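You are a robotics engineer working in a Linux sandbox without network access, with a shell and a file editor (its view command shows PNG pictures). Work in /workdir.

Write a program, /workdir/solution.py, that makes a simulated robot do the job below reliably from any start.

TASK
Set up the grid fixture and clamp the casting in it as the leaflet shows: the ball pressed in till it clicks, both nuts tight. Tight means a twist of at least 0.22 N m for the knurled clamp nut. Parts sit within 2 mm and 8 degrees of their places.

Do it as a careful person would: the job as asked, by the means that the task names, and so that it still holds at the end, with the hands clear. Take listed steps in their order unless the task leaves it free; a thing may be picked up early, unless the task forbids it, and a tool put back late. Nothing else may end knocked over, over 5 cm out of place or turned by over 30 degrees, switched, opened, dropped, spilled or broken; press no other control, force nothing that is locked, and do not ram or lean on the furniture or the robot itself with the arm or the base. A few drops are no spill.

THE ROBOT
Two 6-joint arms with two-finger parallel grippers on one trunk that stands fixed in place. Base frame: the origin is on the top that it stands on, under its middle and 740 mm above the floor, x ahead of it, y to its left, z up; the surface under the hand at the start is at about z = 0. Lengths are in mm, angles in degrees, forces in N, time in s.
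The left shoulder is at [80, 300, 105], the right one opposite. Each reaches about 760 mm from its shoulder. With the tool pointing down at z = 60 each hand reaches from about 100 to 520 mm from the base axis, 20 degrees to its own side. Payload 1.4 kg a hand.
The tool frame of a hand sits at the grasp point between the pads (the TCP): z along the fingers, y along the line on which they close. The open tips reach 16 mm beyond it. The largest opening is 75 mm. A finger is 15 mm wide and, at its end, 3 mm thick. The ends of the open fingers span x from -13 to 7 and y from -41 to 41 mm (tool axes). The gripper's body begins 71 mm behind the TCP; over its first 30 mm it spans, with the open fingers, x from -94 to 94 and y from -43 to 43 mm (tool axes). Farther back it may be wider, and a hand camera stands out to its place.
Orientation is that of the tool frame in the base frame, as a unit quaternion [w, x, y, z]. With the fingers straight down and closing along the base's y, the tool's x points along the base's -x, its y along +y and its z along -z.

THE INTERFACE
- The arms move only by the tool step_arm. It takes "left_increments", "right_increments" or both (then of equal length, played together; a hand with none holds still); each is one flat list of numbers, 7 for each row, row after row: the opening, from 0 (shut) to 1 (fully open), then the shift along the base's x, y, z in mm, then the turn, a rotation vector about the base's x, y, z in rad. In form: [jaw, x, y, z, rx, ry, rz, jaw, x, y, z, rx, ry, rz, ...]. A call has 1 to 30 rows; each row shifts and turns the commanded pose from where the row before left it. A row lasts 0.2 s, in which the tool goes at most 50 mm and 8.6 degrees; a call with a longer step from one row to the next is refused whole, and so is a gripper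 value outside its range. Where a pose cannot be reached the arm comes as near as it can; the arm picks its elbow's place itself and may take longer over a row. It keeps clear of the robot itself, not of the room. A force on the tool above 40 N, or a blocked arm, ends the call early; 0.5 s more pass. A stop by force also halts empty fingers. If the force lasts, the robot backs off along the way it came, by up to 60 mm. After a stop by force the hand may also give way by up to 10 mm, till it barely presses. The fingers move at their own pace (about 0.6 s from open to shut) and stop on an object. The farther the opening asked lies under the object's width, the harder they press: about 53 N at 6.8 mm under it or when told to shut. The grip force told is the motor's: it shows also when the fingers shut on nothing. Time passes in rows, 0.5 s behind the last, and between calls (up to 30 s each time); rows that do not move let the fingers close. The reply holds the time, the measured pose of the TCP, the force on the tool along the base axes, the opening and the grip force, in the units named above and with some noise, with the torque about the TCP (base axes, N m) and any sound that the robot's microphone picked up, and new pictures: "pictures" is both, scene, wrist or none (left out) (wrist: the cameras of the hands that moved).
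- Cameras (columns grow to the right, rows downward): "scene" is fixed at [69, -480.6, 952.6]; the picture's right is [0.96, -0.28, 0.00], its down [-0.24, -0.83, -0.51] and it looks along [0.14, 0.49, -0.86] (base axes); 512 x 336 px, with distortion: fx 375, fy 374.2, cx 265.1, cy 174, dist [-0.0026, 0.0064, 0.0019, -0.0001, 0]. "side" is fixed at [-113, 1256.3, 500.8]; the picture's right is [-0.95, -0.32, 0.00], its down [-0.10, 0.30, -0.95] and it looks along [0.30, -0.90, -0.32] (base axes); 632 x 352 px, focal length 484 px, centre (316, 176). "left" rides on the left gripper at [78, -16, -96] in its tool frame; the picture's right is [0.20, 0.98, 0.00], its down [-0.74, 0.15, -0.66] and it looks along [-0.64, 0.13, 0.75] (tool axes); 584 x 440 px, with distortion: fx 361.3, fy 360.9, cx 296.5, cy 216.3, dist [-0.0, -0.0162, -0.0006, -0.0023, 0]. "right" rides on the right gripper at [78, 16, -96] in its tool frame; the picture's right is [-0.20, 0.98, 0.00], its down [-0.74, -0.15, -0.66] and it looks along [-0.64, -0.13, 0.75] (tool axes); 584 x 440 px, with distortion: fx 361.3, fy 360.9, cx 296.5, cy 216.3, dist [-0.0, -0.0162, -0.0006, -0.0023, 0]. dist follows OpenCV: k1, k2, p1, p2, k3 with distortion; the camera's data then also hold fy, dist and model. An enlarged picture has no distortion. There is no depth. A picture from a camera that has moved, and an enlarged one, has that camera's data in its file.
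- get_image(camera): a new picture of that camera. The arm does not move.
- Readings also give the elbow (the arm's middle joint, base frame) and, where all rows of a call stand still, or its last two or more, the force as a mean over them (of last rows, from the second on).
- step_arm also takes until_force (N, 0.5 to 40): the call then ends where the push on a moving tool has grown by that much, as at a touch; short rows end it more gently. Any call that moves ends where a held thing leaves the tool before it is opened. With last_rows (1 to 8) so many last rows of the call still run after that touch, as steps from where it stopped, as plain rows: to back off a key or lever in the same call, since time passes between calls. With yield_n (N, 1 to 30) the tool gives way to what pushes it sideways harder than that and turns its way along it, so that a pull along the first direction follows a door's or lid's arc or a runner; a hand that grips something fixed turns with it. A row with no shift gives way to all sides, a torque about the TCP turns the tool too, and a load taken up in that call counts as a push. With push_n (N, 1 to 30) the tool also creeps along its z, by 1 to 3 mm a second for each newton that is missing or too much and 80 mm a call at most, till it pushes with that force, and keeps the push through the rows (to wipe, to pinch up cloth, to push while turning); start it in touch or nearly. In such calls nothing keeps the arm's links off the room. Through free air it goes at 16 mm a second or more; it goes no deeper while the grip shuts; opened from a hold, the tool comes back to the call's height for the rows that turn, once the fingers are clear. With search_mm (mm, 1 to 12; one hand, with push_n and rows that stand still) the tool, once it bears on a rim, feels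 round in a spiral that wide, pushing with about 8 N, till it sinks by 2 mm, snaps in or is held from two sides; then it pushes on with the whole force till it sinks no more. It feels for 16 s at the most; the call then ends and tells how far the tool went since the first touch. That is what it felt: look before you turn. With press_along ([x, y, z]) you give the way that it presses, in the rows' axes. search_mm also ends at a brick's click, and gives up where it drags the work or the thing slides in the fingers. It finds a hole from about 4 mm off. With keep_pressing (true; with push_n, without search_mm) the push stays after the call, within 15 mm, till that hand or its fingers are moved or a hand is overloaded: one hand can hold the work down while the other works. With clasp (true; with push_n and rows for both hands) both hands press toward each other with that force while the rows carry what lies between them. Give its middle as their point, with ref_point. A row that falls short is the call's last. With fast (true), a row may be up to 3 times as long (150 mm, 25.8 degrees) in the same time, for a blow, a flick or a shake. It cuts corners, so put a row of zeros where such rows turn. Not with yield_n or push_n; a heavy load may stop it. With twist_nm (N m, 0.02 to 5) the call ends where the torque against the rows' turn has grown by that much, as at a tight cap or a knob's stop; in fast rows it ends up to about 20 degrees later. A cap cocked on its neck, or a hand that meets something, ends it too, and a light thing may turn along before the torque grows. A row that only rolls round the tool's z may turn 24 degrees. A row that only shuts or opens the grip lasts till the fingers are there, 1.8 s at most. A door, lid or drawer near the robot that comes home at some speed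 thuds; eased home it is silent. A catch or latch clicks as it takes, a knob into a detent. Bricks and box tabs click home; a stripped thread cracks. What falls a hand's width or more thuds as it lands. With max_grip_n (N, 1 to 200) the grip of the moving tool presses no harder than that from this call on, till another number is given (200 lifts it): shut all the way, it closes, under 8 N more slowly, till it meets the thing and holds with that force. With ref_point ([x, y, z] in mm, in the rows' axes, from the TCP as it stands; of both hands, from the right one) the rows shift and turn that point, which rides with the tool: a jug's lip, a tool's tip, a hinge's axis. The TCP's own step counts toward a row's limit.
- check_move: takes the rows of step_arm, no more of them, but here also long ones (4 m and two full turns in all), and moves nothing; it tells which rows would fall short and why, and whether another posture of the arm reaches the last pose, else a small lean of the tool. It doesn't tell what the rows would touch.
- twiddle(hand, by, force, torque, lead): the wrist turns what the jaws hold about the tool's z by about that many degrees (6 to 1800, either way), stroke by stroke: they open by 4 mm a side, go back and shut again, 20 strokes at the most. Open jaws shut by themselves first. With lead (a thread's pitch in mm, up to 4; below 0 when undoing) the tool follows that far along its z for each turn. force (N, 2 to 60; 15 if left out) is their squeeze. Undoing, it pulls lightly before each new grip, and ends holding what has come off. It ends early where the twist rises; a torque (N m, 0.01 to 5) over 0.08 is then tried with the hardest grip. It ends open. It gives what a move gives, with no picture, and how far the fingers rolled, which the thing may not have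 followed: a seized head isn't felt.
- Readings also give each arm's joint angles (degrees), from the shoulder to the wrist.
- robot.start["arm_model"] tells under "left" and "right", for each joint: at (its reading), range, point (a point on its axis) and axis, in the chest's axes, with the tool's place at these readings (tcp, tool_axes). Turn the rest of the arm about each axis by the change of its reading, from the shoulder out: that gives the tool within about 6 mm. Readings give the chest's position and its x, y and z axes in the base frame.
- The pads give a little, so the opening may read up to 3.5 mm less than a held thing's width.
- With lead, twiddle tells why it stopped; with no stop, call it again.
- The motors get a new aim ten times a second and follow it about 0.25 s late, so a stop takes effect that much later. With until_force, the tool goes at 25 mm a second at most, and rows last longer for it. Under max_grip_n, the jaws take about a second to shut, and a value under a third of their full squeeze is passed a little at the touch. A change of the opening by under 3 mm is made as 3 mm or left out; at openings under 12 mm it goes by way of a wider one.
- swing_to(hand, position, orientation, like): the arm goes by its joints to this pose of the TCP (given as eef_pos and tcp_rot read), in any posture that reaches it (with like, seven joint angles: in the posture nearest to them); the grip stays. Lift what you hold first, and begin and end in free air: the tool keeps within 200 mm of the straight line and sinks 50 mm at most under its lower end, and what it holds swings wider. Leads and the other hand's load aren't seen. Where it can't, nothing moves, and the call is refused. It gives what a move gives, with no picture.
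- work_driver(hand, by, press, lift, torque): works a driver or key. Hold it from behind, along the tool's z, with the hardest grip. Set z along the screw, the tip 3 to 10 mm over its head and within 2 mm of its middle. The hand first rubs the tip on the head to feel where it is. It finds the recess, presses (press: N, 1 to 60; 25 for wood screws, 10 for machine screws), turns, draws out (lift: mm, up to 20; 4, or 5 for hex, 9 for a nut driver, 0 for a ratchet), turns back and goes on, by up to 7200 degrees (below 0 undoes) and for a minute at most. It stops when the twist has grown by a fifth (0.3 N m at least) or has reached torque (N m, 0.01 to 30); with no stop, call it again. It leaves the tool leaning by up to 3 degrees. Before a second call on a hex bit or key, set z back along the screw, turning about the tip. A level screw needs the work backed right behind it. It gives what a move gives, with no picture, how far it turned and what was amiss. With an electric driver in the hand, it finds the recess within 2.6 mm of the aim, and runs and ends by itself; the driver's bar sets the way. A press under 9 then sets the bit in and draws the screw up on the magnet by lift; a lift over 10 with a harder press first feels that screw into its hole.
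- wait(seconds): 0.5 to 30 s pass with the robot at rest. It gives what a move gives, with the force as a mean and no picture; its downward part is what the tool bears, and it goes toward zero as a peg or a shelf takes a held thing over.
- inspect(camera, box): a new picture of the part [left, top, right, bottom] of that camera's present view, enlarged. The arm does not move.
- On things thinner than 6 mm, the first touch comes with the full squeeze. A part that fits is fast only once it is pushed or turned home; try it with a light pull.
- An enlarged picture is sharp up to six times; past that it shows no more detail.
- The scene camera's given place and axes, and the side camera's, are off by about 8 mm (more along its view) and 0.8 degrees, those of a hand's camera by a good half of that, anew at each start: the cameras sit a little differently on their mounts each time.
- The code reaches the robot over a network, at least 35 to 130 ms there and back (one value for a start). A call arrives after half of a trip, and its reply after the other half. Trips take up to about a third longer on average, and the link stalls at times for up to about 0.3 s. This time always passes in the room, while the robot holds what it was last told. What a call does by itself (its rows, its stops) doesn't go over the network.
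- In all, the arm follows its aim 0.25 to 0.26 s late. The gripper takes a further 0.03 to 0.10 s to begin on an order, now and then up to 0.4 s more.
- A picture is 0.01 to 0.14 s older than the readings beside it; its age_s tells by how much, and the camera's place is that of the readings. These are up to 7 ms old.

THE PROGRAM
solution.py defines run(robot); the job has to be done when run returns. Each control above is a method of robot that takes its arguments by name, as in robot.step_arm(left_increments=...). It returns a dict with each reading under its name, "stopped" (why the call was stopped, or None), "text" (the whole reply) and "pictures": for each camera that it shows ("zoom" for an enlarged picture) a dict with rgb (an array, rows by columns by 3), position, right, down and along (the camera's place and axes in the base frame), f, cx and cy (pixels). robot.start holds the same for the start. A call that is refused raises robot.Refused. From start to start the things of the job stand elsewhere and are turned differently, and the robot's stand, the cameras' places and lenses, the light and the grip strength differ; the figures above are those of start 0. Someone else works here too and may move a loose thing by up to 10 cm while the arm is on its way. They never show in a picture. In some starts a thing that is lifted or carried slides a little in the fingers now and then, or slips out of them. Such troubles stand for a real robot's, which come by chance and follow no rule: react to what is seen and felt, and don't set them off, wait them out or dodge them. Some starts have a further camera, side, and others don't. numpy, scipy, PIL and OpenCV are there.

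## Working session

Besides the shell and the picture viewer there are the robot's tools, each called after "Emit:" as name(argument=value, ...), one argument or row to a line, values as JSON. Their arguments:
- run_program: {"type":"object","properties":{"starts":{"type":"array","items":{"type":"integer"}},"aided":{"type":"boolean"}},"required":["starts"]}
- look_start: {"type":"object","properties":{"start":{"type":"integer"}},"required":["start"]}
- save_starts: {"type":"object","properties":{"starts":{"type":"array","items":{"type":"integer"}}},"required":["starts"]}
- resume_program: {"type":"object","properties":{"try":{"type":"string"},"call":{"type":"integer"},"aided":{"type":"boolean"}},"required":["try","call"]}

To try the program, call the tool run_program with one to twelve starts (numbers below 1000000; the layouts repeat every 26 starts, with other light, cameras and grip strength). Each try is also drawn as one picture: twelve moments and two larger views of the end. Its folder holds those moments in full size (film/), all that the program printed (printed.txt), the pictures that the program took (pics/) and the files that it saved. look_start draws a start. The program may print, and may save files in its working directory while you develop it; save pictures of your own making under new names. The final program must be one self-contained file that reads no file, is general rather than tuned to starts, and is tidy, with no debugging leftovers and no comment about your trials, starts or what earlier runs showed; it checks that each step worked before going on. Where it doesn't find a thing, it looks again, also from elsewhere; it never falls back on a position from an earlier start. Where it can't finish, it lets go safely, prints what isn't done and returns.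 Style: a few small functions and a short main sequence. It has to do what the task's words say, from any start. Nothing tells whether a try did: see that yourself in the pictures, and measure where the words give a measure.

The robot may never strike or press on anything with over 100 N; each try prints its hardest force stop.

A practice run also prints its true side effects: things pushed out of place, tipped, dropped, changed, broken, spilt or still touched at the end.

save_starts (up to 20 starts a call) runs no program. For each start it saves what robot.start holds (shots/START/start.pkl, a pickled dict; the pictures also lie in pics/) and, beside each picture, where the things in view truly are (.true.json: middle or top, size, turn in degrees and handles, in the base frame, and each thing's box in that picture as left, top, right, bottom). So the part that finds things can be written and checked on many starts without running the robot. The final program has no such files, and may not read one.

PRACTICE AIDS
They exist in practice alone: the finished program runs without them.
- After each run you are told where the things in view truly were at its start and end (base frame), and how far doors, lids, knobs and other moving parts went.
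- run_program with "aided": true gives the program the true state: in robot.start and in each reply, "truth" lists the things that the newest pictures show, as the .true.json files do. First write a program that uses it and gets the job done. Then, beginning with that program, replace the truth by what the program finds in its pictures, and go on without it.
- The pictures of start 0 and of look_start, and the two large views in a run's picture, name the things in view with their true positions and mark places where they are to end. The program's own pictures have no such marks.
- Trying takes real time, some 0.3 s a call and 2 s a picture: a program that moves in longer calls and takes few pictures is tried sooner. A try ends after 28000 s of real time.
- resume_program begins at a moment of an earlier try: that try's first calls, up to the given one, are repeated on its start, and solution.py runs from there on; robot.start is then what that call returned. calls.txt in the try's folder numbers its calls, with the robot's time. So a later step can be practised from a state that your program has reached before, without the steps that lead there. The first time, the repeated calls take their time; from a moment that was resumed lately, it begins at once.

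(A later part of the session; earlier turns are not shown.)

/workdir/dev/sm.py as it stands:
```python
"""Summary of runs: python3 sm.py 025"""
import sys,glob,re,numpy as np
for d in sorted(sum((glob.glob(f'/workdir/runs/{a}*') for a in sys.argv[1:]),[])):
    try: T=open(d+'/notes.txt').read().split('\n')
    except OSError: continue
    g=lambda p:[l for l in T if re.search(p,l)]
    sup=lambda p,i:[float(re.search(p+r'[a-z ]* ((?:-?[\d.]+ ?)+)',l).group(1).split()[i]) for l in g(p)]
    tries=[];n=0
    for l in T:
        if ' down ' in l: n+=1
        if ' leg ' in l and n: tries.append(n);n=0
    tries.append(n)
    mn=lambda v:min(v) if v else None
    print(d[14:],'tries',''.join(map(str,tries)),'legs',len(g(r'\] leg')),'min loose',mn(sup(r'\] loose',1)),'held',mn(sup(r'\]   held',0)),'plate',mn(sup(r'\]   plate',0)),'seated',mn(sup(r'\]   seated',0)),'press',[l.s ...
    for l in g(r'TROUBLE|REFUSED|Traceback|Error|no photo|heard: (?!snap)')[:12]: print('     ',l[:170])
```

Emit:
run_program(
  starts=[17,33,27,44,45,53,59,55,64,66,62,69],
)

```text
start 17: the program ran to its end; ended at 1752 s after 750 calls; force stops 0; side effects: none; picture: runs/033_start17/film.png
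truly, at the start (base frame, mm): yellow rest pad middle [405.0, 152.0, 14.0], turned -11.0 degrees; yellow rest pad middle [157.0, -174.0, 14.0], turned -119.0 degrees; yellow rest pad middle [429.0, -38.0, 14.0], turned -80.0 degrees; blue locating pin middle [213.0, -132.0, 21.0], turned 180.0 degrees; blue locating pin middle [543.0, 15.0, 21.0], turned 9.0 degrees; red heel post middle [504.0, -31.0, 22.0], turned 1.0 degrees; red heel post middle [138.0, -33.0, 22.0], turned 17.0 degrees; bearing cover casting middle [442.0, -525.0, 13.0], turned 106.0 degrees; black strap clamp middle [153.0, -596.0, 6.0], turned -9.0 degrees; black strap clamp middle [431.0, -665.0, 6.0], turned -28.0 degrees; green tooling ball middle [479.0, 35.0, 9.0], turned -131.0 degrees; knurled clamp nut middle [341.0, -457.0, 10.0], turned 99.0 degrees; knurled clamp nut middle [497.0, -251.0, 10.0], turned 168.0 degrees; locator block middle [330.0, 60.0, 9.0], turned -90.0 degrees; fixture leaflet middle [671.0, -348.0, 133.0], turned -91.0 degrees
truly, at the end (base frame, mm): yellow rest pad middle [350.0, -175.0, 22.0], turned 39.0 degrees; yellow rest pad middle [320.0, -235.0, 22.0], turned -119.0 degrees; yellow rest pad middle [350.0, -295.0, 22.0], turned -42.0 degrees; blue locating pin middle [380.0, -265.0, 29.0], turned 138.0 degrees; red heel post middle [350.0, -355.0, 30.0], turned -1.0 degrees; bearing cover casting middle [350.0, -235.0, 49.0], turned -90.0 degrees; black strap clamp middle [349.0, -329.0, 49.0], turned 90.0 degrees; black strap clamp middle [351.0, -141.0, 49.0], turned -90.0 degrees; green tooling ball middle [290.0, -325.0, 32.0], turned -101.0 degrees; knurled clamp nut middle [350.0, -145.0, 65.0], turned 124.0 degrees; knurled clamp nut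 middle [350.0, -325.0, 65.0], turned 109.0 degrees; washer board middle [275.0, 767.0, 8.0], turned -90.0 degrees
The fixture is set up and the casting is clamped.
calls 750 real 1830 cpu 172

start 33: the program ran to its end; ended at 2105 s after 902 calls; force stops 0; side effects: none; picture: runs/033_start33/film.png
truly, at the start (base frame, mm): yellow rest pad middle [469.0, 143.0, 14.0], turned 71.0 degrees; yellow rest pad middle [409.0, 134.0, 14.0], turned 24.0 degrees; yellow rest pad middle [319.0, 118.0, 14.0], turned -35.0 degrees; blue locating pin middle [141.0, 263.0, 21.0], turned 179.0 degrees; red heel post middle [300.0, 469.0, 22.0], turned -80.0 degrees; red heel post middle [236.0, 208.0, 22.0], turned 109.0 degrees; bearing cover casting middle [413.0, -330.0, 13.0], turned -46.0 degrees; black strap clamp middle [427.0, -213.0, 6.0], turned -164.0 degrees; black strap clamp middle [277.0, -392.0, 6.0], turned 148.0 degrees; green tooling ball middle [173.0, 71.0, 9.0], turned 159.0 degrees; knurled clamp nut middle [158.0, -285.0, 10.0], turned -110.0 degrees; knurled clamp nut middle [206.0, -130.0, 10.0], turned -50.0 degrees; locator block middle [330.0, 260.0, 9.0], turned -90.0 degrees; fixture leaflet middle [626.0, -63.0, 133.0], turned -88.0 degrees
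truly, at the end (base frame, mm): yellow rest pad middle [350.0, 25.0, 22.0], turned -44.0 degrees; yellow rest pad middle [320.0, -35.0, 22.0], turned 74.0 degrees; yellow rest pad middle [350.0, -95.0, 22.0], turned -35.0 degrees; blue locating pin middle [380.0, -5.0, 29.0], turned 1.0 degrees; blue locating pin middle [380.0, -65.0, 29.0], turned 10.0 degrees; red heel post middle [350.0, 85.0, 30.0], turned -61.0 degrees; red heel post middle [350.0, -155.0, 30.0], turned 128.0 degrees; bearing cover casting middle [350.0, -35.0, 49.0], turned -90.0 degrees; black strap clamp middle [350.0, -128.0, 49.0], turned 90.0 degrees; black strap clamp middle [351.0, 58.0, 49.0], turned -90.0 degrees; green tooling ball middle [290.0, -125.0, 32.0], turned -36.0 degrees; knurled clamp nut middle [350.0, 55.0, 65.0], turned 49.0 degrees; knurled clamp nut middle [350.0, -125.0, 65.0], turned -76.0 degrees; locator block middle [330.0, 260.0, 9.0], turned -90.0 degrees
The fixture is set up and the casting is clamped.
calls 902 real 2261 cpu 272

start 27: the program ran to its end; ended at 2029 s after 880 calls; force stops 0; side effects: none; picture: runs/033_start27/film.png
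truly, at the start (base frame, mm): yellow rest pad middle [471.0, 132.0, 14.0], turned -147.0 degrees; yellow rest pad middle [447.0, 271.0, 11.0], turned -112.0 degrees; yellow rest pad middle [232.0, 205.0, 14.0], turned 47.0 degrees; blue locating pin middle [328.0, 427.0, 21.0], turned -89.0 degrees; blue locating pin middle [215.0, 325.0, 21.0], turned 108.0 degrees; red heel post middle [236.0, 137.0, 22.0], turned -90.0 degrees; red heel post middle [422.0, 225.0, 22.0], turned 171.0 degrees; bearing cover casting middle [419.0, -295.0, 13.0], turned 133.0 degrees; black strap clamp middle [146.0, -206.0, 6.0], turned -61.0 degrees; black strap clamp middle [184.0, 53.0, 6.0], turned 42.0 degrees; green tooling ball middle [331.0, 143.0, 9.0], turned -156.0 degrees; knurled clamp nut middle [162.0, -281.0, 10.0], turned -103.0 degrees; knurled clamp nut middle [336.0, -461.0, 10.0], turned -135.0 degrees; locator block middle [330.0, 260.0, 9.0], turned -90.0 degrees; fixture leaflet middle [604.0, 80.0, 133.0], turned -91.0 degrees
truly, at the end (base frame, mm): yellow rest pad middle [350.0, 25.0, 22.0], turned -106.0 degrees; yellow rest pad middle [350.0, -95.0, 22.0], turned -101.0 degrees; yellow rest pad middle [320.0, -35.0, 22.0], turned 18.0 degrees; blue locating pin middle [380.0, -5.0, 29.0], turned -160.0 degrees; blue locating pin middle [380.0, -65.0, 29.0], turned 9.0 degrees; red heel post middle [350.0, 85.0, 30.0], turned 11.0 degrees; red heel post middle [350.0, -155.0, 30.0], turned 93.0 degrees; bearing cover casting middle [350.0, -35.0, 49.0], turned -90.0 degrees; black strap clamp middle [351.0, 59.0, 49.0], turned -90.0 degrees; black strap clamp middle [349.0, -129.0, 49.0], turned 90.0 degrees; green tooling ball middle [290.0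, -125.0, 32.0], turned -34.0 degrees; knurled clamp nut middle [350.0, 55.0, 65.0], turned 60.0 degrees; knurled clamp nut middle [350.0, -125.0, 65.0], turned -111.0 degrees; locator block middle [330.0, 260.0, 9.0], turned -90.0 degrees
The fixture is set up and the casting is clamped.
calls 880 real 2136 cpu 220

start 44: the program ran to its end; ended at 1856 s after 797 calls; force stops 0; side effects: none; picture: runs/033_start44/film.png
truly, at the start (base frame, mm): yellow rest pad middle [136.0, 22.0, 14.0], turned -16.0 degrees; yellow rest pad middle [221.0, 26.0, 14.0], turned 131.0 degrees; yellow rest pad middle [530.0, -28.0, 14.0], turned -118.0 degrees; blue locating pin middle [437.0, 229.0, 21.0], turned -59.0 degrees; blue locating pin middle [203.0, 360.0, 21.0], turned -138.0 degrees; red heel post middle [494.0, 236.0, 22.0], turned 141.0 degrees; red heel post middle [526.0, 147.0, 22.0], turned -162.0 degrees; bearing cover casting middle [462.0, -375.0, 13.0], turned -165.0 degrees; black strap clamp middle [252.0, -498.0, 6.0], turned 155.0 degrees; black strap clamp middle [510.0, -247.0, 6.0], turned -170.0 degrees; green tooling ball middle [140.0, -110.0, 9.0], turned -112.0 degrees; knurled clamp nut middle [161.0, -481.0, 10.0], turned 165.0 degrees; knurled clamp nut middle [186.0, -177.0, 10.0], turned 117.0 degrees; locator block middle [330.0, 160.0, 9.0], turned -90.0 degrees; fixture leaflet middle [670.0, -126.0, 133.0], turned -87.0 degrees
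truly, at the end (base frame, mm): yellow rest pad middle [350.0, -75.0, 22.0], turned -38.0 degrees; blue locating pin middle [380.0, -105.0, 29.0], turned -101.0 degrees; blue locating pin middle [380.0, -165.0, 29.0], turned 79.0 degrees; red heel post middle [350.0, -15.0, 30.0], turned 111.0 degrees; red heel post middle [350.0, -255.0, 30.0], turned -153.0 degrees; bearing cover casting middle [350.0, -136.0, 49.0], turned -90.0 degrees; black strap clamp middle [351.0, -42.0, 49.0], turned -89.0 degrees; black strap clamp middle [349.0, -228.0, 49.0], turned 91.0 degrees; green tooling ball middle [290.0, -225.0, 32.0], turned -66.0 degrees; knurled clamp nut middle [350.0, -225.0, 65.0], turned -151.0 degrees; knurled clamp nut middle [350.0, -45.0, 65.0], turned 98.0 degrees
The fixture is set up and the casting is clamped.
calls 797 real 2003 cpu 198

start 45: the program ran to its end; ended at 1727 s after 775 calls; force stops 0; side effects: none; picture: runs/033_start45/film.png
truly, at the start (base frame, mm): yellow rest pad middle [473.0, -81.0, 14.0], turned 44.0 degrees; yellow rest pad middle [186.0, -162.0, 14.0], turned 48.0 degrees; yellow rest pad middle [236.0, -19.0, 14.0], turned -150.0 degrees; blue locating pin middle [141.0, -147.0, 21.0], turned -19.0 degrees; blue locating pin middle [96.0, 82.0, 21.0], turned -96.0 degrees; red heel post middle [279.0, -84.0, 22.0], turned -95.0 degrees; red heel post middle [427.0, 66.0, 22.0], turned 32.0 degrees; bearing cover casting middle [455.0, -422.0, 13.0], turned 41.0 degrees; black strap clamp middle [186.0, -341.0, 6.0], turned -104.0 degrees; black strap clamp middle [427.0, -554.0, 6.0], turned 152.0 degrees; green tooling ball middle [153.0, -227.0, 9.0], turned 161.0 degrees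; knurled clamp nut middle [238.0, -620.0, 10.0], turned 95.0 degrees; knurled clamp nut middle [269.0, -680.0, 10.0], turned -20.0 degrees; locator block middle [330.0, 60.0, 9.0], turned -90.0 degrees; fixture leaflet middle [672.0, -199.0, 133.0], turned -87.0 degrees; planet gear middle [365.0, 702.0, 12.0], turned -90.0 degrees
truly, at the end (base frame, mm): yellow rest pad middle [350.0, -175.0, 22.0], turned -67.0 degrees; yellow rest pad middle [350.0, -295.0, 22.0], turned 77.0 degrees; yellow rest pad middle [320.0, -235.0, 22.0], turned 150.0 degrees; blue locating pin middle [380.0, -265.0, 29.0], turned -58.0 degrees; red heel post middle [350.0, -115.0, 30.0], turned -124.0 degrees; red heel post middle [350.0, -355.0, 30.0], turned 42.0 degrees; bearing cover casting middle [350.0, -235.0, 49.0], turned -90.0 degrees; black strap clamp middle [349.0, -329.0, 49.0], turned 90.0 degrees; black strap clamp middle [350.0, -141.0, 49.0], turned -89.0 degrees; green tooling ball middle [290.0, -325.0, 32.0], turned -44.0 degrees; knurled clamp nut middle [350.0, -325.0, 65.0], turned 109.0 degrees; knurled clamp nut middle [350.0, -145.0, 65.0], turned 35.0 degrees; planet gear middle [365.0, 702.0, 12.0], turned -90.0 degrees; washer board middle [275.0, 767.0, 8.0], turned -90.0 degrees
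The fixture is set up and the casting is clamped.
calls 775 real 1918 cpu 189

start 53: the program ran to its end; ended at 2059 s after 910 calls; force stops 0; side effects: none; picture: runs/033_start53/film.png
truly, at the start (base frame, mm): yellow rest pad middle [471.0, 132.0, 14.0], turned -147.0 degrees; yellow rest pad middle [447.0, 271.0, 11.0], turned -112.0 degrees; yellow rest pad middle [232.0, 205.0, 14.0], turned 47.0 degrees; blue locating pin middle [328.0, 427.0, 21.0], turned -89.0 degrees; blue locating pin middle [215.0, 325.0, 21.0], turned 108.0 degrees; red heel post middle [236.0, 137.0, 22.0], turned -90.0 degrees; red heel post middle [422.0, 225.0, 22.0], turned 171.0 degrees; bearing cover casting middle [419.0, -295.0, 13.0], turned 133.0 degrees; black strap clamp middle [146.0, -206.0, 6.0], turned -61.0 degrees; black strap clamp middle [184.0, 53.0, 6.0], turned 42.0 degrees; green tooling ball middle [331.0, 143.0, 9.0], turned -156.0 degrees; knurled clamp nut middle [162.0, -281.0, 10.0], turned -103.0 degrees; knurled clamp nut middle [336.0, -461.0, 10.0], turned -135.0 degrees; locator block middle [330.0, 260.0, 9.0], turned -90.0 degrees; fixture leaflet middle [604.0, 80.0, 133.0], turned -91.0 degrees
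truly, at the end (base frame, mm): yellow rest pad middle [350.0, 25.0, 22.0], turned -136.0 degrees; yellow rest pad middle [350.0, -95.0, 22.0], turned -102.0 degrees; yellow rest pad middle [320.0, -35.0, 22.0], turned 19.0 degrees; blue locating pin middle [380.0, -5.0, 29.0], turned -161.0 degrees; blue locating pin middle [380.0, -65.0, 29.0], turned 10.0 degrees; red heel post middle [350.0, 85.0, 30.0], turned 11.0 degrees; red heel post middle [350.0, -155.0, 30.0], turned 93.0 degrees; bearing cover casting middle [350.0, -36.0, 49.0], turned -90.0 degrees; black strap clamp middle [350.0, 59.0, 49.0], turned -89.0 degrees; black strap clamp middle [350.0, -129.0, 49.0], turned 90.0 degrees; green tooling ball middle [290.0, -125.0, 32.0], turned -146.0 degrees; knurled clamp nut middle [350.0, 55.0, 65.0], turned 55.0 degrees; knurled clamp nut middle [350.0, -125.0, 65.0], turned -113.0 degrees; locator block middle [330.0, 260.0, 9.0], turned -90.0 degrees
The fixture is set up and the casting is clamped.
calls 910 real 2157 cpu 220

start 59: the program ran to its end; ended at 1955 s after 873 calls; force stops 0; side effects: none; picture: runs/033_start59/film.png
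truly, at the start (base frame, mm): yellow rest pad middle [469.0, 143.0, 14.0], turned 71.0 degrees; yellow rest pad middle [409.0, 134.0, 14.0], turned 24.0 degrees; yellow rest pad middle [319.0, 118.0, 14.0], turned -35.0 degrees; blue locating pin middle [495.0, -87.0, 21.0], turned 31.0 degrees; blue locating pin middle [141.0, 263.0, 21.0], turned 179.0 degrees; red heel post middle [300.0, 469.0, 22.0], turned -80.0 degrees; red heel post middle [236.0, 208.0, 22.0], turned 109.0 degrees; bearing cover casting middle [413.0, -330.0, 13.0], turned -46.0 degrees; black strap clamp middle [427.0, -213.0, 6.0], turned -164.0 degrees; black strap clamp middle [277.0, -392.0, 6.0], turned 148.0 degrees; green tooling ball middle [173.0, 71.0, 9.0], turned 159.0 degrees; knurled clamp nut middle [158.0, -285.0, 10.0], turned -110.0 degrees; knurled clamp nut middle [206.0, -130.0, 10.0], turned -50.0 degrees; locator block middle [330.0, 260.0, 9.0], turned -90.0 degrees; fixture leaflet middle [626.0, -63.0, 133.0], turned -88.0 degrees
truly, at the end (base frame, mm): yellow rest pad middle [320.0, -35.0, 22.0], turned 30.0 degrees; yellow rest pad middle [350.0, 25.0, 22.0], turned 34.0 degrees; yellow rest pad middle [350.0, -95.0, 22.0], turned -34.0 degrees; blue locating pin middle [380.0, -5.0, 29.0], turned 1.0 degrees; blue locating pin middle [380.0, -65.0, 29.0], turned 146.0 degrees; red heel post middle [350.0, 85.0, 30.0], turned -60.0 degrees; red heel post middle [350.0, -155.0, 30.0], turned 128.0 degrees; bearing cover casting middle [350.0, -35.0, 49.0], turned -91.0 degrees; black strap clamp middle [350.0, -129.0, 49.0], turned 90.0 degrees; black strap clamp middle [351.0, 59.0, 49.0], turned -90.0 degrees; green tooling ball middle [290.0, -125.0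, 32.0], turned -69.0 degrees; knurled clamp nut middle [350.0, 55.0, 65.0], turned -171.0 degrees; knurled clamp nut middle [350.0, -125.0, 65.0], turned -79.0 degrees; locator block middle [330.0, 260.0, 9.0], turned -90.0 degrees
The fixture is set up and the casting is clamped.
calls 873 real 2058 cpu 209

start 55: the program ran to its end; ended at 1935 s after 830 calls; force stops 0; side effects: none; picture: runs/033_start55/film.png
truly, at the start (base frame, mm): yellow rest pad middle [472.0, 233.0, 14.0], turned -140.0 degrees; yellow rest pad middle [185.0, 307.0, 14.0], turned 146.0 degrees; yellow rest pad middle [485.0, 170.0, 14.0], turned 110.0 degrees; blue locating pin middle [377.0, -221.0, 21.0], turned 149.0 degrees; blue locating pin middle [161.0, 109.0, 21.0], turned 82.0 degrees; red heel post middle [116.0, -28.0, 22.0], turned -171.0 degrees; red heel post middle [234.0, -12.0, 22.0], turned 41.0 degrees; bearing cover casting middle [339.0, -402.0, 13.0], turned -174.0 degrees; black strap clamp middle [302.0, -245.0, 6.0], turned 56.0 degrees; black strap clamp middle [119.0, -116.0, 6.0], turned 101.0 degrees; green tooling ball middle [428.0, 137.0, 9.0], turned 51.0 degrees; knurled clamp nut middle [517.0, -98.0, 10.0], turned 88.0 degrees; knurled clamp nut middle [230.0, -369.0, 10.0], turned -79.0 degrees; locator block middle [330.0, 260.0, 9.0], turned -90.0 degrees; fixture leaflet middle [669.0, -50.0, 133.0], turned -86.0 degrees
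truly, at the end (base frame, mm): yellow rest pad middle [320.0, -35.0, 22.0], turned 179.0 degrees; yellow rest pad middle [350.0, -95.0, 22.0], turned -86.0 degrees; yellow rest pad middle [350.0, 25.0, 22.0], turned 48.0 degrees; blue locating pin middle [380.0, -5.0, 29.0], turned -163.0 degrees; red heel post middle [350.0, 85.0, 30.0], turned -52.0 degrees; red heel post middle [350.0, -155.0, 30.0], turned -111.0 degrees; bearing cover casting middle [350.0, -35.0, 49.0], turned -90.0 degrees; black strap clamp middle [350.0, -129.0, 49.0], turned 90.0 degrees; black strap clamp middle [350.0, 59.0, 49.0], turned -90.0 degrees; green tooling ball middle [290.0, -125.0, 32.0], turned 169.0 degrees; knurled clamp nut middle [350.0, 55.0, 65.0], turned 76.0 degrees; knurled clamp nut middle [350.0, -125.0, 65.0], turned -35.0 degrees; locator block middle [330.0, 260.0, 9.0], turned -90.0 degrees
The fixture is set up and the casting is clamped.
calls 830 real 2013 cpu 202

start 64: the program ran to its end; ended at 3473 s after 2104 calls; force stops 0; side effects: none; picture: runs/033_start64/film.png
truly, at the start (base frame, mm): yellow rest pad middle [428.0, 147.0, 14.0], turned 31.0 degrees; yellow rest pad middle [177.0, -89.0, 14.0], turned 174.0 degrees; yellow rest pad middle [209.0, 49.0, 14.0], turned 28.0 degrees; blue locating pin middle [211.0, -188.0, 21.0], turned -17.0 degrees; blue locating pin middle [468.0, 18.0, 21.0], turned -49.0 degrees; red heel post middle [204.0, -147.0, 22.0], turned 52.0 degrees; red heel post middle [437.0, 247.0, 22.0], turned 9.0 degrees; bearing cover casting middle [420.0, -398.0, 13.0], turned 150.0 degrees; black strap clamp middle [257.0, -445.0, 6.0], turned -169.0 degrees; black strap clamp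 middle [381.0, -574.0, 6.0], turned 8.0 degrees; green tooling ball middle [330.0, 30.0, 9.0], turned 175.0 degrees; knurled clamp nut middle [112.0, -492.0, 10.0], turned 115.0 degrees; knurled clamp nut middle [278.0, -339.0, 10.0], turned 108.0 degrees; locator block middle [330.0, 160.0, 9.0], turned -90.0 degrees; fixture leaflet middle [636.0, -79.0, 133.0], turned -102.0 degrees
truly, at the end (base frame, mm): yellow rest pad middle [350.0, -75.0, 22.0], turned -42.0 degrees; yellow rest pad middle [320.0, -135.0, 22.0], turned 151.0 degrees; yellow rest pad middle [350.0, -195.0, 22.0], turned 16.0 degrees; blue locating pin middle [380.0, -165.0, 29.0], turned 71.0 degrees; blue locating pin middle [380.0, -105.0, 29.0], turned -52.0 degrees; red heel post middle [350.0, -15.0, 30.0], turned 79.0 degrees; red heel post middle [350.0, -255.0, 30.0], turned 156.0 degrees; bearing cover casting middle [350.0, -136.0, 49.0], turned -90.0 degrees; black strap clamp middle [349.0, -42.0, 50.0], turned -91.0 degrees; black strap clamp middle [350.0, -229.0, 49.0], turned 91.0 degrees; green tooling ball middle [290.0, -225.0, 32.0], turned -162.0 degrees; knurled clamp nut middle [350.0, -45.0, 66.0], turned 114.0 degrees; knurled clamp nut middle [350.0, -225.0, 65.0], turned 98.0 degrees; washer board middle [275.0, 867.0, 8.0], turned -90.0 degrees
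Stopped: the right arm: stopped in row 18 (right hand): the held thing left the tool; the commanded pose is now the measured one. Not done: clamp nut
calls 2104 real 3532 cpu 296

start 66: the program ran to its end; ended at 1923 s after 862 calls; force stops 0; side effects: none; picture: runs/033_start66/film.png
truly, at the start (base frame, mm): yellow rest pad middle [114.0, 178.0, 14.0], turned -3.0 degrees; yellow rest pad middle [228.0, 164.0, 14.0], turned -126.0 degrees; yellow rest pad middle [296.0, -190.0, 14.0], turned 13.0 degrees; blue locating pin middle [105.0, -58.0, 21.0], turned -29.0 degrees; blue locating pin middle [116.0, -9.0, 21.0], turned -77.0 degrees; red heel post middle [293.0, 95.0, 22.0], turned -179.0 degrees; red heel post middle [236.0, -188.0, 22.0], turned -96.0 degrees; bearing cover casting middle [330.0, -314.0, 13.0], turned 0.0 degrees; black strap clamp middle [450.0, -411.0, 6.0], turned 14.0 degrees; black strap clamp middle [379.0, -522.0, 6.0], turned 108.0 degrees; green tooling ball middle [477.0, -21.0, 9.0], turned -46.0 degrees; knurled clamp nut middle [629.0, -523.0, 10.0], turned 131.0 degrees; knurled clamp nut middle [575.0, -391.0, 10.0], turned 105.0 degrees; locator block middle [191.0, 64.0, 9.0], turned -45.0 degrees; fixture leaflet middle [604.0, 74.0, 133.0], turned -48.0 degrees
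truly, at the end (base frame, mm): yellow rest pad middle [456.0, -173.0, 22.0], turned -146.0 degrees; yellow rest pad middle [371.0, -88.0, 22.0], turned -140.0 degrees; yellow rest pad middle [392.0, -152.0, 22.0], turned -1.0 degrees; blue locating pin middle [414.0, -88.0, 29.0], turned 48.0 degrees; blue locating pin middle [456.0, -131.0, 29.0], turned 79.0 degrees; red heel post middle [498.0, -216.0, 30.0], turned 88.0 degrees; red heel post middle [329.0, -46.0, 30.0], turned -10.0 degrees; bearing cover casting middle [413.0, -130.0, 49.0], turned -45.0 degrees; black strap clamp middle [347.0, -64.0, 49.0], turned -45.0 degrees; black strap clamp middle [479.0, -197.0, 49.0], turned 134.0 degrees; green tooling ball middle [435.0, -237.0, 32.0], turned 178.0 degrees; knurled clamp nut middle [477.0, -194.0, 65.0], turned 122.0 degrees; knurled clamp nut middle [350.0, -67.0, 65.0], turned 114.0 degrees
The fixture is set up and the casting is clamped.
calls 862 real 2009 cpu 179

start 62: the program ran to its end; ended at 1892 s after 831 calls; force stops 0; side effects: none; picture: runs/033_start62/film.png
truly, at the start (base frame, mm): yellow rest pad middle [444.0, 167.0, 14.0], turned -23.0 degrees; yellow rest pad middle [244.0, 369.0, 14.0], turned -118.0 degrees; yellow rest pad middle [250.0, 178.0, 14.0], turned 68.0 degrees; blue locating pin middle [203.0, -14.0, 21.0], turned -59.0 degrees; blue locating pin middle [332.0, 412.0, 21.0], turned 144.0 degrees; red heel post middle [191.0, 281.0, 22.0], turned -85.0 degrees; red heel post middle [144.0, 249.0, 22.0], turned -113.0 degrees; bearing cover casting middle [455.0, -269.0, 13.0], turned -94.0 degrees; black strap clamp middle [304.0, -400.0, 6.0], turned -23.0 degrees; black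 strap clamp middle [499.0, 36.0, 6.0], turned 117.0 degrees; green tooling ball middle [189.0, -97.0, 9.0], turned 177.0 degrees; knurled clamp nut middle [240.0, -236.0, 10.0], turned -29.0 degrees; knurled clamp nut middle [350.0, -248.0, 10.0], turned -28.0 degrees; locator block middle [330.0, 260.0, 9.0], turned -90.0 degrees; fixture leaflet middle [667.0, -62.0, 133.0], turned -92.0 degrees
truly, at the end (base frame, mm): yellow rest pad middle [350.0, 25.0, 22.0], turned -134.0 degrees; yellow rest pad middle [350.0, -95.0, 22.0], turned 110.0 degrees; blue locating pin middle [380.0, -65.0, 29.0], turned -80.0 degrees; blue locating pin middle [380.0, -5.0, 29.0], turned 81.0 degrees; red heel post middle [350.0, 85.0, 30.0], turned -56.0 degrees; red heel post middle [350.0, -155.0, 30.0], turned -135.0 degrees; bearing cover casting middle [350.0, -35.0, 49.0], turned -90.0 degrees; black strap clamp middle [350.0, -129.0, 49.0], turned 90.0 degrees; black strap clamp middle [350.0, 59.0, 49.0], turned -89.0 degrees; green tooling ball middle [290.0, -125.0, 32.0], turned 167.0 degrees; knurled clamp nut middle [350.0, 55.0, 65.0], turned 33.0 degrees; knurled clamp nut middle [350.0, -125.0, 65.0], turned -46.0 degrees; locator block middle [330.0, 260.0, 9.0], turned -90.0 degrees
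The fixture is set up and the casting is clamped.
calls 831 real 1953 cpu 181

start 69: the program ran to its end; ended at 1753 s after 761 calls; force stops 0; side effects: none; picture: runs/033_start69/film.png
truly, at the start (base frame, mm): yellow rest pad middle [405.0, 152.0, 14.0], turned -11.0 degrees; yellow rest pad middle [157.0, -174.0, 14.0], turned -119.0 degrees; yellow rest pad middle [429.0, -38.0, 14.0], turned -80.0 degrees; blue locating pin middle [213.0, -132.0, 21.0], turned 180.0 degrees; blue locating pin middle [543.0, 15.0, 21.0], turned 9.0 degrees; red heel post middle [504.0, -31.0, 22.0], turned 1.0 degrees; red heel post middle [138.0, -33.0, 22.0], turned 17.0 degrees; bearing cover casting middle [442.0, -525.0, 13.0], turned 106.0 degrees; black strap clamp middle [153.0, -596.0, 6.0], turned -9.0 degrees; black strap clamp middle [431.0, -665.0, 6.0], turned -28.0 degrees; green tooling ball middle [479.0, 35.0, 9.0], turned -131.0 degrees; knurled clamp nut middle [341.0, -457.0, 10.0], turned 99.0 degrees; knurled clamp nut middle [497.0, -251.0, 10.0], turned 168.0 degrees; locator block middle [330.0, 60.0, 9.0], turned -90.0 degrees; fixture leaflet middle [671.0, -348.0, 133.0], turned -91.0 degrees; planet gear middle [365.0, 702.0, 12.0], turned -90.0 degrees
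truly, at the end (base frame, mm): yellow rest pad middle [350.0, -175.0, 22.0], turned 38.0 degrees; yellow rest pad middle [320.0, -235.0, 22.0], turned -119.0 degrees; yellow rest pad middle [350.0, -295.0, 22.0], turned -146.0 degrees; blue locating pin middle [380.0, -265.0, 29.0], turned 139.0 degrees; blue locating pin middle [380.0, -205.0, 29.0], turned 18.0 degrees; red heel post middle [350.0, -355.0, 30.0], turned 152.0 degrees; red heel post middle [350.0, -115.0, 30.0], turned -2.0 degrees; bearing cover casting middle [350.0, -235.0, 49.0], turned -91.0 degrees; black strap clamp middle [350.0, -329.0, 49.0], turned 90.0 degrees; black strap clamp middle [350.0, -141.0, 49.0], turned -89.0 degrees; green tooling ball middle [290.0, -325.0, 32.0], turned -99.0 degrees; knurled clamp nut middle [350.0, -145.0, 65.0], turned 123.0 degrees; knurled clamp nut middle [350.0, -325.0, 65.0], turned 102.0 degrees; planet gear middle [365.0, 702.0, 12.0], turned -90.0 degrees
The fixture is set up and the casting is clamped.
calls 761 real 1920 cpu 188
```

```bash
cd /workdir/dev && python3 sm.py 033 | cut -c1-190; grep -n "leg \|stroke\|TROUBLE\|seated strap\|seated casting" /workdir/runs/033_start64/notes.txt | cut -c1-200 | tail -32
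```

```text
033_start17 tries 1132111111111 legs 14 min loose 0.61 held 0.57 plate 0.85 seated 0.69 press ['15.0'] stock 13
033_start27 tries 1111131112111 legs 17 min loose 0.59 held 0.59 plate 0.98 seated 0.59 press ['15.0'] stock 13
      [459 1074] TROUBLE the right arm: stopped in row 8 (right hand): the arm was blocked (arm near the robot's body); the commanded pose is now the measured one
033_start33 tries 1241111113111 legs 19 min loose 0.0 held 0.54 plate 0.99 seated 0.67 press ['15.0'] stock 13
      [158 0] TROUBLE the rest pad is no longer where it was
      [304 680] TROUBLE the left arm: stopped in row 13 (left hand): the arm was blocked (arm near the robot's body); the commanded pose is now the measured one
033_start44 tries 1111111111111 legs 15 min loose 0.34 held 0.57 plate 0.83 seated 0.63 press ['17.5'] stock 12
033_start45 tries 1111111111111 legs 15 min loose 0.0 held 0.5 plate 0.74 seated 0.7 press ['17.5'] stock 13
      [431 0] TROUBLE the strap clamp is no longer where it was
033_start53 tries 2111123111111 legs 17 min loose 0.62 held 0.49 plate 0.99 seated 0.66 press ['15.0'] stock 13
      [471 1100] TROUBLE the right arm: stopped in row 8 (right hand): the arm was blocked (arm near the robot's body); the commanded pose is now the measured one
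033_start55 tries 1111111121111 legs 16 min loose 0.65 held 0.57 plate 0.91 seated 0.67 press ['12.5'] stock 13
      [410 932] TROUBLE the right arm: stopped in row 5 (right hand): the held thing left the tool; the commanded pose is now the measured one
033_start59 tries 1111111114111 legs 17 min loose 0.61 held 0.59 plate 0.88 seated 0.58 press ['15.0'] stock 13
      [282 556] TROUBLE the left arm: stopped in row 1 (left hand): the arm was blocked (arm near the robot's body); the commanded pose is now the measured one
033_start62 tries 11111111111111 legs 15 min loose 0.54 held 0.52 plate 0.98 seated 0.22 press ['17.5'] stock 14
      [637 0] TROUBLE the clamp nut did not sit in its place
033_start64 tries 1111111314111 legs 15 min loose 0.57 held 0.49 plate 0.93 seated 0.61 press ['12.5'] stock 13
      [817 0] TROUBLE the nut did not come tight
      [963 0] TROUBLE the nut did not come tight
      [1119 0] TROUBLE the nut did not come tight
      [1286 0] TROUBLE the nut did not come tight
      [1454 0] TROUBLE the nut did not come tight
      [1619 0] TROUBLE the nut did not come tight
      [1782 0] TROUBLE the nut did not come tight
      [1932 0] TROUBLE the nut did not come tight
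      [2078 0] TROUBLE the nut did not come tight
      [2094 3458] TROUBLE the right arm: stopped in row 18 (right hand): the held thing left the tool; the commanded pose is now the measured one
033_start66 tries 3111111111111 legs 16 min loose 0.56 held 0.53 plate 0.93 seated 0.6 press ['15.0'] stock 13
      [359 0] TROUBLE the left arm can't reach that far
033_start69 tries 1311111111111 legs 15 min loose 0.03 held 0.6 plate 0.84 seated 0.65 press ['15.0'] stock 13
      [180 0] TROUBLE the rest pad is no longer where it was
189:[316 0] leg heel post 19.0 right from [144.49 -21.7   21.  ] 1 tilt 5 to [ 349.71 -270.11   22.  ] 1 tilt 5 span 18
205:[340 0] leg tooling ball 125.0 left from [342.08  18.99   8.31] 0 tilt 36 to [214.24  95.6    9.  ] 0 tilt 35 span 18
216:[361 0] leg tooling ball 37.0 left from [209.09  90.85   9.  ] 0 tilt 35 to [ 290.96 -237.74   22.  ] 1 tilt 55 span 18
248:[408 898] leg casting 20.0 right from [ 413.14 -416.38   16.39] 1 tilt 10 to [ 354.51 -150.21   36.  ] 1 tilt 10 span 44
261:[433 0]   seated casting 0.83 425 [ 0.66  1.15 -1.72 -0.4   0.13  0.36] [0.83 0.83 0.83 0.12]
262:[433 0] leg strap clamp 21.0 right from [ 362.57 -592.68    6.12] 1 tilt 0 to [ 350.91 -240.14   43.  ] 1 tilt 0 span 24
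278:[458 0]   seated strap clamp 0.9 168 [ 0.11  0.14 -1.05  0.33 -0.68  0.08] [0.9  0.9  0.83 0.31]
279:[458 0] leg strap clamp 22.0 right from [ 255.51 -455.93    6.61] 1 tilt 10 to [358.11 -60.28  43.  ] 1 tilt 10 span 24
291:[481 0]   seated strap clamp 0.87 177 [ 0.18 -0.77 -0.36  0.13  0.85  0.37] [0.87 0.87 0.84 0.37]
292:[481 0] leg clamp nut 17.0 right from [ 273.05 -350.69   13.89] 1 tilt 0 to [ 350.91 -240.14   62.  ] 1 tilt 0 span 32
306:[504 0] stroke right 40 0.0
364:[635 0] leg clamp nut 17.0 right from [ 100.35 -499.43   12.92] 1 tilt 5 to [358.11 -60.28  62.  ] 1 tilt 5 span 32
378:[659 0] stroke right 40 5.0
438:[817 0] TROUBLE the nut did not come tight
442:[825 0] stroke right 40 5.0
512:[963 0] TROUBLE the nut did not come tight
516:[971 0] stroke right 40 5.0
596:[1119 0] TROUBLE the nut did not come tight
600:[1127 0] stroke right 40 5.0
691:[1286 0] TROUBLE the nut did not come tight
695:[1294 0] stroke right 40 5.0
787:[1454 0] TROUBLE the nut did not come tight
791:[1462 0] stroke right 40 5.0
880:[1619 0] TROUBLE the nut did not come tight
884:[1627 0] stroke right 40 5.0
971:[1782 0] TROUBLE the nut did not come tight
975:[1790 0] stroke right 40 5.0
1049:[1932 0] TROUBLE the nut did not come tight
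1053:[1940 0] stroke right 40 5.0
1123:[2078 0] TROUBLE the nut did not come tight
1127:[2086 0] stroke right 40 5.0
1132:[2094 3458] TROUBLE the right arm: stopped in row 18 (right hand): the held thing left the tool; the commanded pose is now the measured one
```

```bash
cd /workdir/dev && sed -n '279,470p' /workdir/runs/033_start64/notes.txt | grep -v "check_move\|  plate" | cut -c1-130
```

```text
[458 0] leg strap clamp 22.0 right from [ 255.51 -455.93    6.61] 1 tilt 10 to [358.11 -60.28  43.  ] 1 tilt 10 span 24
[463 0] loose strap clamp 0.94 0.92 [ 1.12 -2.09 -0.86 -0.01 -0.   -0.26]
[464 1041]   at grip 49 [ 0.46  0.06  0.83  0.03 -0.22  0.11] [-0.1  0.8  0.6]
[471 0]   held 0.89 233 [-0.6  -1.16  0.26  0.07 -1.12  0.09]
[475 1069]   over [ 0.51  0.09  0.24 -0.07  0.04 -0.17]
[476 1074]   down [-1.65  1.09 10.79  0.11  0.33  0.4 ] [ 0.  -0.5  0.1]
[477 1078]   home [-1.18  0.31  0.05  0.52 -0.06  0.16] [ 0.   0.3 -0.5]
[481 0]   seated strap clamp 0.87 177 [ 0.18 -0.77 -0.36  0.13  0.85  0.37] [0.87 0.87 0.84 0.37]
[481 0] leg clamp nut 17.0 right from [ 273.05 -350.69   13.89] 1 tilt 0 to [ 350.91 -240.14   62.  ] 1 tilt 0 span 32
[487 0] loose clamp nut 0.75 0.83 [ 2.11 -2.36 -0.23  0.    0.   -0.  ]
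[488 1103]   at grip 50 [-0.51 -0.3   0.06 -0.04 -0.07  0.03] [-0.3 -0.9  0.2]
[495 0]   held 0.85 199 [-0.14 -1.13  0.4  -0.04  0.07  0.99]
[498 1123]   over [-0.63 -0.15  0.15  0.05  0.15  0.02]
[499 1128]   down [ 0.64  0.39 -0.32 -0.17 -0.3   0.2 ] [ 1.6 -0.3  3.8]
[500 1132]   home [ 0.67 -0.06  0.02 -0.15 -0.49  0.06] [ 1.5  0.6 -0.1]
[504 0]   seated clamp nut 0.86 231 [ 0.16 -0.34  0.68 -0.41 -0.2   0.  ] [0.86 0.86 0.85 0.13]
[504 0] stroke right 40 0.0
[509 0]   seated clamp nut 0.9 250 [ 0.5   0.09  1.21 -0.08 -0.09 -0.  ] [0.9  0.91 0.92 0.23]
[518 0]   seated clamp nut 0.85 235 [ 0.54  0.26  0.43  0.22  0.   -0.  ] [0.85 0.86 0.85 0.24]
[526 0]   seated clamp nut 0.81 219 [ 0.59  0.32 -0.19  0.45 -0.05 -0.  ] [0.81 0.83 0.29 0.24]
[534 0]   seated clamp nut 0.84 229 [ 0.53  0.34 -0.93  0.51 -0.04 -0.01] [0.84 0.85 0.25 0.24]
[542 0]   seated clamp nut 0.84 232 [ 0.59  0.35 -1.54  0.55 -0.07 -0.01] [0.84 0.83 0.18 0.25]
[550 0]   seated clamp nut 0.85 227 [ 0.55  0.35 -2.31  0.46 -0.01 -0.01] [0.85 0.86 0.27 0.19]
[558 0]   seated clamp nut 0.86 238 [ 0.43  0.4  -3.02  0.68  0.1  -0.01] [0.86 0.85 0.29 0.18]
[566 0]   seated clamp nut 0.87 242 [ 0.51  0.37 -3.63  0.55  0.02 -0.01] [0.87 0.87 0.29 0.17]
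[574 0]   seated clamp nut 0.87 239 [ 0.5   0.35 -4.33  0.52  0.02 -0.01] [0.87 0.88 0.28 0.16]
[582 0]   seated clamp nut 0.87 240 [ 0.51  0.35 -4.95  0.57  0.05 -0.01] [0.87 0.87 0.28 0.17]
[590 0]   seated clamp nut 0.89 246 [ 0.55  0.32 -5.45  0.41  0.22 -0.01] [0.89 0.31 0.24 0.2 ]
[592 1392]     firm 3 0.07 [-0.95 -0.75  0.33 -0.15 -0.03  0.87] 30.8
[593 1393]     firm 6 0.14 [-0.87 -0.99  0.2  -0.34 -0.09  1.39] 30.8
[594 1394]     firm 7 0.08 [-0.91 -0.68  0.03 -0.26  0.    1.53] 30.8
[595 1396]     firm 8 0.09 [-0.87 -0.73 -0.01 -0.4  -0.05  1.22] 30.8
[596 1397]     firm 9 0.07 [-0.84 -0.62  0.02 -0.42 -0.03  1.4 ] 30.8
[597 1398]     firm 12 0.1 [-0.88 -0.2   0.25 -0.39 -0.18  1.52] 30.8
[598 1400]     firm 15 0.06 [-1.1  -1.15  0.31 -0.16 -0.25  1.62] 30.8
[599 1402]     firm 18 0.08 [-0.85 -0.71  0.25 -0.28 -0.11  1.28] 30.8
[600 1403]     firm 21 0.12 [-0.52 -0.13 -0.05 -0.47 -0.06  1.62] 30.8
[601 1405]     firm 24 0.05 [ 0.16  0.07 -0.2  -0.5   0.22  1.6 ] 30.8
[602 1406]     firm 27 0.11 [ 0.56 -0.5   0.08 -0.34  0.5   2.01] 30.8
[603 1408]     firm 30 0.06 [ 0.7  -1.11 -0.28 -0.28  0.68  1.69] 30.8
[604 1410]     firm 33 0.09 [ 0.55 -0.79 -0.39 -0.54  0.49  1.81] 30.8
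[605 1411]     firm 36 0.1 [ 0.47 -0.47 -0.31 -0.54  0.59  1.57] 30.8
[606 1413]     firm 39 0.09 [ 0.31 -1.52 -0.26 -0.69  0.52  1.46] 30.8
[611 0]   seated clamp nut 0.86 238 [ 0.45  0.35 -6.34  0.42  0.16 -0.01] [0.86 0.2  0.26 0.16]
[613 1428]     firm 1 0.05 [-1.02 -0.07  0.97  0.12  0.06  1.15] 30.4
[614 1429]     firm 2 0.09 [-1.05 -0.41  0.89  0.09 -0.08  1.16] 30.4
[615 1430]     firm 3 0.05 [-1.   -0.49  0.88 -0.16 -0.41  1.57] 30.4
[616 1432]     firm 6 0.13 [-1.1  -0.53  0.65 -0.36 -0.29  1.85] 30.4
[617 1433]     firm 7 0.12 [-0.96 -0.6   0.69 -0.33 -0.35  2.05] 30.4
[618 1434]     firm 8 0.2 [-1.03 -0.44  0.74 -0.46 -0.4   2.35] 30.4
[619 1436]     firm 9 0.2 [-0.98 -0.49  0.68 -0.6  -0.43  2.77] 30.4
[620 1437]     firm 10 0.25 [-1.23 -0.31  0.72 -0.8  -0.35  3.13] 30.1
[621 1438]     firm 11 0.27 [-1.14 -0.45  0.66 -0.68 -0.36  3.45] 30.1
[622 1439]     firm 12 0.32 [-0.94 -0.25  0.7  -1.06 -0.12  3.67] 30.1
[623 1440]     firm 13 0.46 [-0.46 -0.48  0.72 -0.93 -0.13  4.32] 30.1
[627 0]   seated clamp nut 0.9 250 [ 0.51  0.29 -6.45  0.33  0.01 -0.01] [0.9  0.21 0.23 0.18]
[629 1450]     firm 1 0.38 [-1.18 -0.53  0.68 -0.25  0.18  2.94] 30.1
[633 0]   seated clamp nut 0.87 240 [ 0.4   0.26 -6.58  0.39  0.02 -0.02] [0.87 0.22 0.26 0.2 ]
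[635 0] leg clamp nut 17.0 right from [ 100.35 -499.43   12.92] 1 tilt 5 to [358.11 -60.28  62.  ] 1 tilt 5 span 32
[640 0] loose clamp nut 0.72 0.76 [ 0.1  -1.81  0.43  0.01 -0.    0.  ]
[642 1478]   at grip 50 [ 0.38 -0.89  0.73 -0.32  0.06  0.23] [0.1 0.5 0.6]
[649 0]   held 0.89 201 [ 0.05 -1.07  0.27 -0.21  0.01 -0.82]
[653 1507]   over [ 0.29 -0.14 -0.7   0.11 -0.01 -0.21]
[654 1512]   down [-0.08  0.77  0.6   0.18 -0.18  0.18] [4.1 3.9 3.6]
[655 1516]   home [-0.01  0.56  0.73  0.2  -0.28 -0.07] [ 2.4  1.  -0.4]
[659 0]   seated clamp nut 0.84 224 [ 0.23 -0.43  0.89 -0.12  0.04  0.  ] [0.84 0.84 0.85 0.24]
[659 0] stroke right 40 5.0
[664 0]   seated clamp nut 0.87 238 [0.54 0.24 1.36 0.41 0.06 0.  ] [0.87 0.87 0.86 0.2 ]
[673 0]   seated clamp nut 0.89 260 [0.3  0.41 0.35 0.37 0.26 0.  ] [0.89 0.88 0.89 0.26]
[681 0]   seated clamp nut 0.88 251 [ 0.39  0.45 -0.32  0.28  0.24  0.  ] [0.88 0.88 0.23 0.22]
[689 0]   seated clamp nut 0.9 262 [ 0.35  0.52 -0.96  0.28  0.26  0.  ] [0.9  0.91 0.17 0.23]
[697 0]   seated clamp nut 0.88 248 [ 0.44  0.56 -1.57  0.4   0.28  0.  ] [0.88 0.88 0.3  0.23]
[705 0]   seated clamp nut 0.91 263 [ 0.43  0.47 -2.24  0.13  0.16  0.  ] [0.91 0.89 0.32 0.22]
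[713 0]   seated clamp nut 0.86 244 [ 0.37  0.45 -3.02  0.24  0.16  0.01] [0.86 0.86 0.31 0.22]
[721 0]   seated clamp nut 0.88 249 [ 0.46  0.49 -3.55  0.19  0.19  0.01] [0.88 0.88 0.32 0.2 ]
[729 0]   seated clamp nut 0.85 244 [ 0.4   0.52 -4.28  0.21  0.26  0.01] [0.85 0.85 0.3  0.16]
[737 0]   seated clamp nut 0.89 252 [ 0.36  0.4  -5.01  0.12  0.28  0.01] [0.89 0.27 0.3  0.17]
[745 0]   seated clamp nut 0.86 243 [ 0.41  0.47 -5.44  0.13  0.25  0.01] [0.86 0.19 0.32 0.14]
[747 1777]     firm 3 0.81 [-2.04  0.6   0.44 -0.05  0.02  6.09] 30.6
[751 0]   seated clamp nut 0.84 237 [ 0.42  0.47 -5.44  0.17  0.26  0.01] [0.84 0.21 0.33 0.17]
[753 1784]     firm 1 0.45 [-2.07  0.25 -0.47 -0.29  0.25  4.45] 30.1
[757 0]   seated clamp nut 0.88 254 [ 0.36  0.4  -5.5   0.25  0.4   0.01] [0.88 0.18 0.33 0.16]
[759 1791]     firm 1 0.49 [-0.83 -0.98  1.33 -0.05 -0.25  4.06] 30.4
[763 0]   seated clamp nut 0.89 255 [ 0.36  0.43 -5.46  0.18  0.42  0.01] [0.89 0.19 0.29 0.15]
[765 1799]     firm 1 0.49 [-0.83 -0.87  0.4  -0.13  0.02  3.92] 30.4
[769 0]   seated clamp nut 0.85 240 [ 0.4   0.42 -5.48  0.12  0.38  0.01] [0.85 0.19 0.31 0.15]
[771 1806]     firm 1 0.49 [-1.27 -0.37 -0.74 -0.17  0.4   3.69] 30.1
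[775 0]   seated clamp nut 0.87 247 [ 0.37  0.37 -5.5   0.12  0.27  0.01] [0.87 0.2  0.31 0.15]
[777 1813]     firm 1 0.49 [-1.02 -0.58 -0.53 -0.28  0.45  3.62] 30.1
[781 0]   seated clamp nut 0.86 246 [ 0.38  0.45 -5.49  0.22  0.31  0.01] [0.86 0.2  0.31 0.17]
[783 1820]     firm 1 0.45 [-0.03 -1.8  -0.68 -0.21 -0.01  3.67] 30.1
[787 0]   seated clamp nut 0.85 238 [ 0.36  0.46 -5.47  0.2   0.32  0.02] [0.85 0.2  0.34 0.17]
[789 1828]     firm 1 0.41 [-1.38  0.13  1.38 -0.1   0.15  3.76] 30.1
[793 0]   seated clamp nut 0.86 245 [ 0.43  0.48 -5.39  0.14  0.32  0.02] [0.86 0.21 0.28 0.17]
[795 1835]     firm 1 0.44 [-0.35 -0.88 -0.04 -0.09 -0.02  3.8 ] 30.4
[799 0]   seated clamp nut 0.85 240 [ 0.44  0.39 -5.41  0.15  0.35  0.02] [0.85 0.21 0.3  0.19]
[801 1842]     firm 1 0.43 [-0.86 -1.06 -0.46 -0.28  0.02  3.7 ] 30.4
[805 0]   seated clamp nut 0.85 241 [ 0.43  0.48 -5.41  0.19  0.41  0.02] [0.85 0.21 0.32 0.16]
[807 1849]     firm 1 0.45 [-0.34 -1.35  0.89 -0.13  0.11  3.73] 30.1
[811 0]   seated clamp nut 0.85 242 [ 0.2   0.36 -5.69  0.3   0.58  0.02] [0.85 0.18 0.3  0.15]
[813 1857]     firm 1 0.45 [-1.74  0.9  -0.67 -0.23  0.12  3.55] 30.1
[817 0]   seated clamp nut 0.85 241 [ 0.39  0.5  -5.4   0.26  0.39  0.02] [0.85 0.19 0.3  0.16]
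[817 0] TROUBLE the nut did not come tight
[825 0]   seated clamp nut 0.8 212 [-0.   -0.21 -4.91  0.26  0.51  0.02] [0.8  0.85 0.21 0.2 ]
[825 0] stroke right 40 5.0
[830 0]   seated clamp nut 0.85 234 [ 0.23  0.3  -5.38  0.56  0.57  0.02] [0.85 0.86 0.26 0.15]
[833 1886]     firm 3 0.83 [-1.53 -0.13 -0.66 -0.43 -0.07  5.54] 30.6
[837 0]   seated clamp nut 0.88 255 [ 0.33  0.41 -5.5   0.28  0.55  0.02] [0.88 0.19 0.28 0.17]
[839 1893]     firm 1 0.46 [-1.36  0.09 -3.31 -0.37  0.66  3.76] 30.4
[843 0]   seated clamp nut 0.86 244 [ 0.33  0.42 -5.49  0.24  0.4   0.03] [0.86 0.2  0.31 0.13]
[845 1900]     firm 1 0.46 [-0.81 -0.38  0.13 -0.39 -0.13  3.47] 30.4
[849 0]   seated clamp nut 0.87 247 [ 0.49  0.5  -5.35  0.24  0.35  0.03] [0.87 0.19 0.3  0.16]
[851 1908]     firm 1 0.42 [-1.51  0.11  0.54 -0.09 -0.1   3.73] 30.1
[855 0]   seated clamp nut 0.87 250 [ 0.46  0.5  -5.36  0.23  0.36  0.03] [0.87 0.19 0.32 0.17]
[857 1915]     firm 1 0.47 [-1.92  0.59  0.3  -0.09 -0.19  3.45] 30.1
[861 0]   seated clamp nut 0.86 244 [ 0.38  0.46 -5.4   0.28  0.35  0.03] [0.86 0.19 0.29 0.16]
[863 1922]     firm 1 0.42 [ 0.43 -1.53 -0.2  -0.39 -0.11  3.2 ] 30.4
[867 0]   seated clamp nut 0.85 240 [ 0.41  0.45 -5.41  0.17  0.26  0.03] [0.85 0.17 0.28 0.17]
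[869 1929]     firm 1 0.41 [-1.2  -0.43 -0.99 -0.21  0.14  3.52] 30.1
[873 0]   seated clamp nut 0.87 249 [ 0.39  0.43 -5.45  0.17  0.38  0.03] [0.87 0.2  0.3  0.16]
[875 1936]     firm 1 0.45 [-2.01  0.54 -0.65 -0.04  0.25  3.9 ] 30.1
[879 0]   seated clamp nut 0.89 256 [ 0.39  0.43 -5.46  0.21  0.33  0.04] [0.89 0.19 0.29 0.15]
[881 1943]     firm 1 0.4 [-0.24 -1.28 -0.41 -0.27  0.24  3.4 ] 30.1
```

```bash
cd /workdir/dev && export OMP_NUM_THREADS=1 OPENBLAS_NUM_THREADS=1 && cat pv.py; python3 pv.py 033_start64 433 458 481 633 757 825; grep -h "seated strap" /workdir/runs/03[23]*/notes.txt | sed 's/[][]/ /g' | awk '{print $10, $11,$12}' | sort -n | tr '\n' ';'
```

```text
"""pv.py RUN n1 n2 ...: shows the pictures of these calls (or the nearest later ones)"""
from lib import *
L=load(sys.argv[1]);ims=[]
for n in map(int,sys.argv[2:]):
    while not L[n][2].get('pictures'): n+=1
    for c,p in dec(L[n][2])['pictures'].items():
        im=gam(p['rgb']).copy();cv2.putText(im,f'{n} {c}',(5,25),0,.8,(255,0,0),2);ims.append(im)
mont(ims,3)
-1.52 -0.92 -0.42;-1.41 -1.64 -0.31;-1.36 1.52 -0.12;-1.28 0.61 -0.16;-1.12 0.04 0.31;-1.11 -0.58 -0.51;-1.08 -0.9 -0.57;-1.05 -0.35 -0.27;-1.05 0.33 -0.68;-1. 0.63 -0.24;-0.99 -0.37 -0.47;-0.98 0.42 0.51;-0.96 0.98 -0.28;-0.91 1.13 -0.27;-0.89 0.47 -0.13;-0.8 -0.31 -0.47;-0.74 0.36 -0.15;-0.73 0.82 0.34;-0.72 -0.47 0.49;-0.7 1.1 -0.16;-0.64 -0.64 -0.06;-0.62 0.44 -0.34;-0.61 -0.45 -0.32;-0.61 0.23 -0.11;-0.57 -0.41 -0.02;-0.56 -0.69 0.55;-0.54 -0.02 -0.22;-0.51 0.02 0.33;-0.44 -0.94 -0.32;-0.42 -0.27 0.01;-0.41 1.09 -0.24;-0.36 0.13 0.85;-0.35 0.65 0.21;-0.28 0.87 0.06;-0.26 -0.15 -0.07;-0.23 -0.2 -0.18;-0.19 -0.13 0.12;-0.08 0.99 0.14;0.07 -0.15 0.13;0.11 0.47 -0.03;0.17 -0.5 -0.29;0.23 0.78 -0.44;0.29 0.06 0.36;0.35 0.08 0.1;0.44 -0.31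 0.29;0.74 0.55 -0.41;
```

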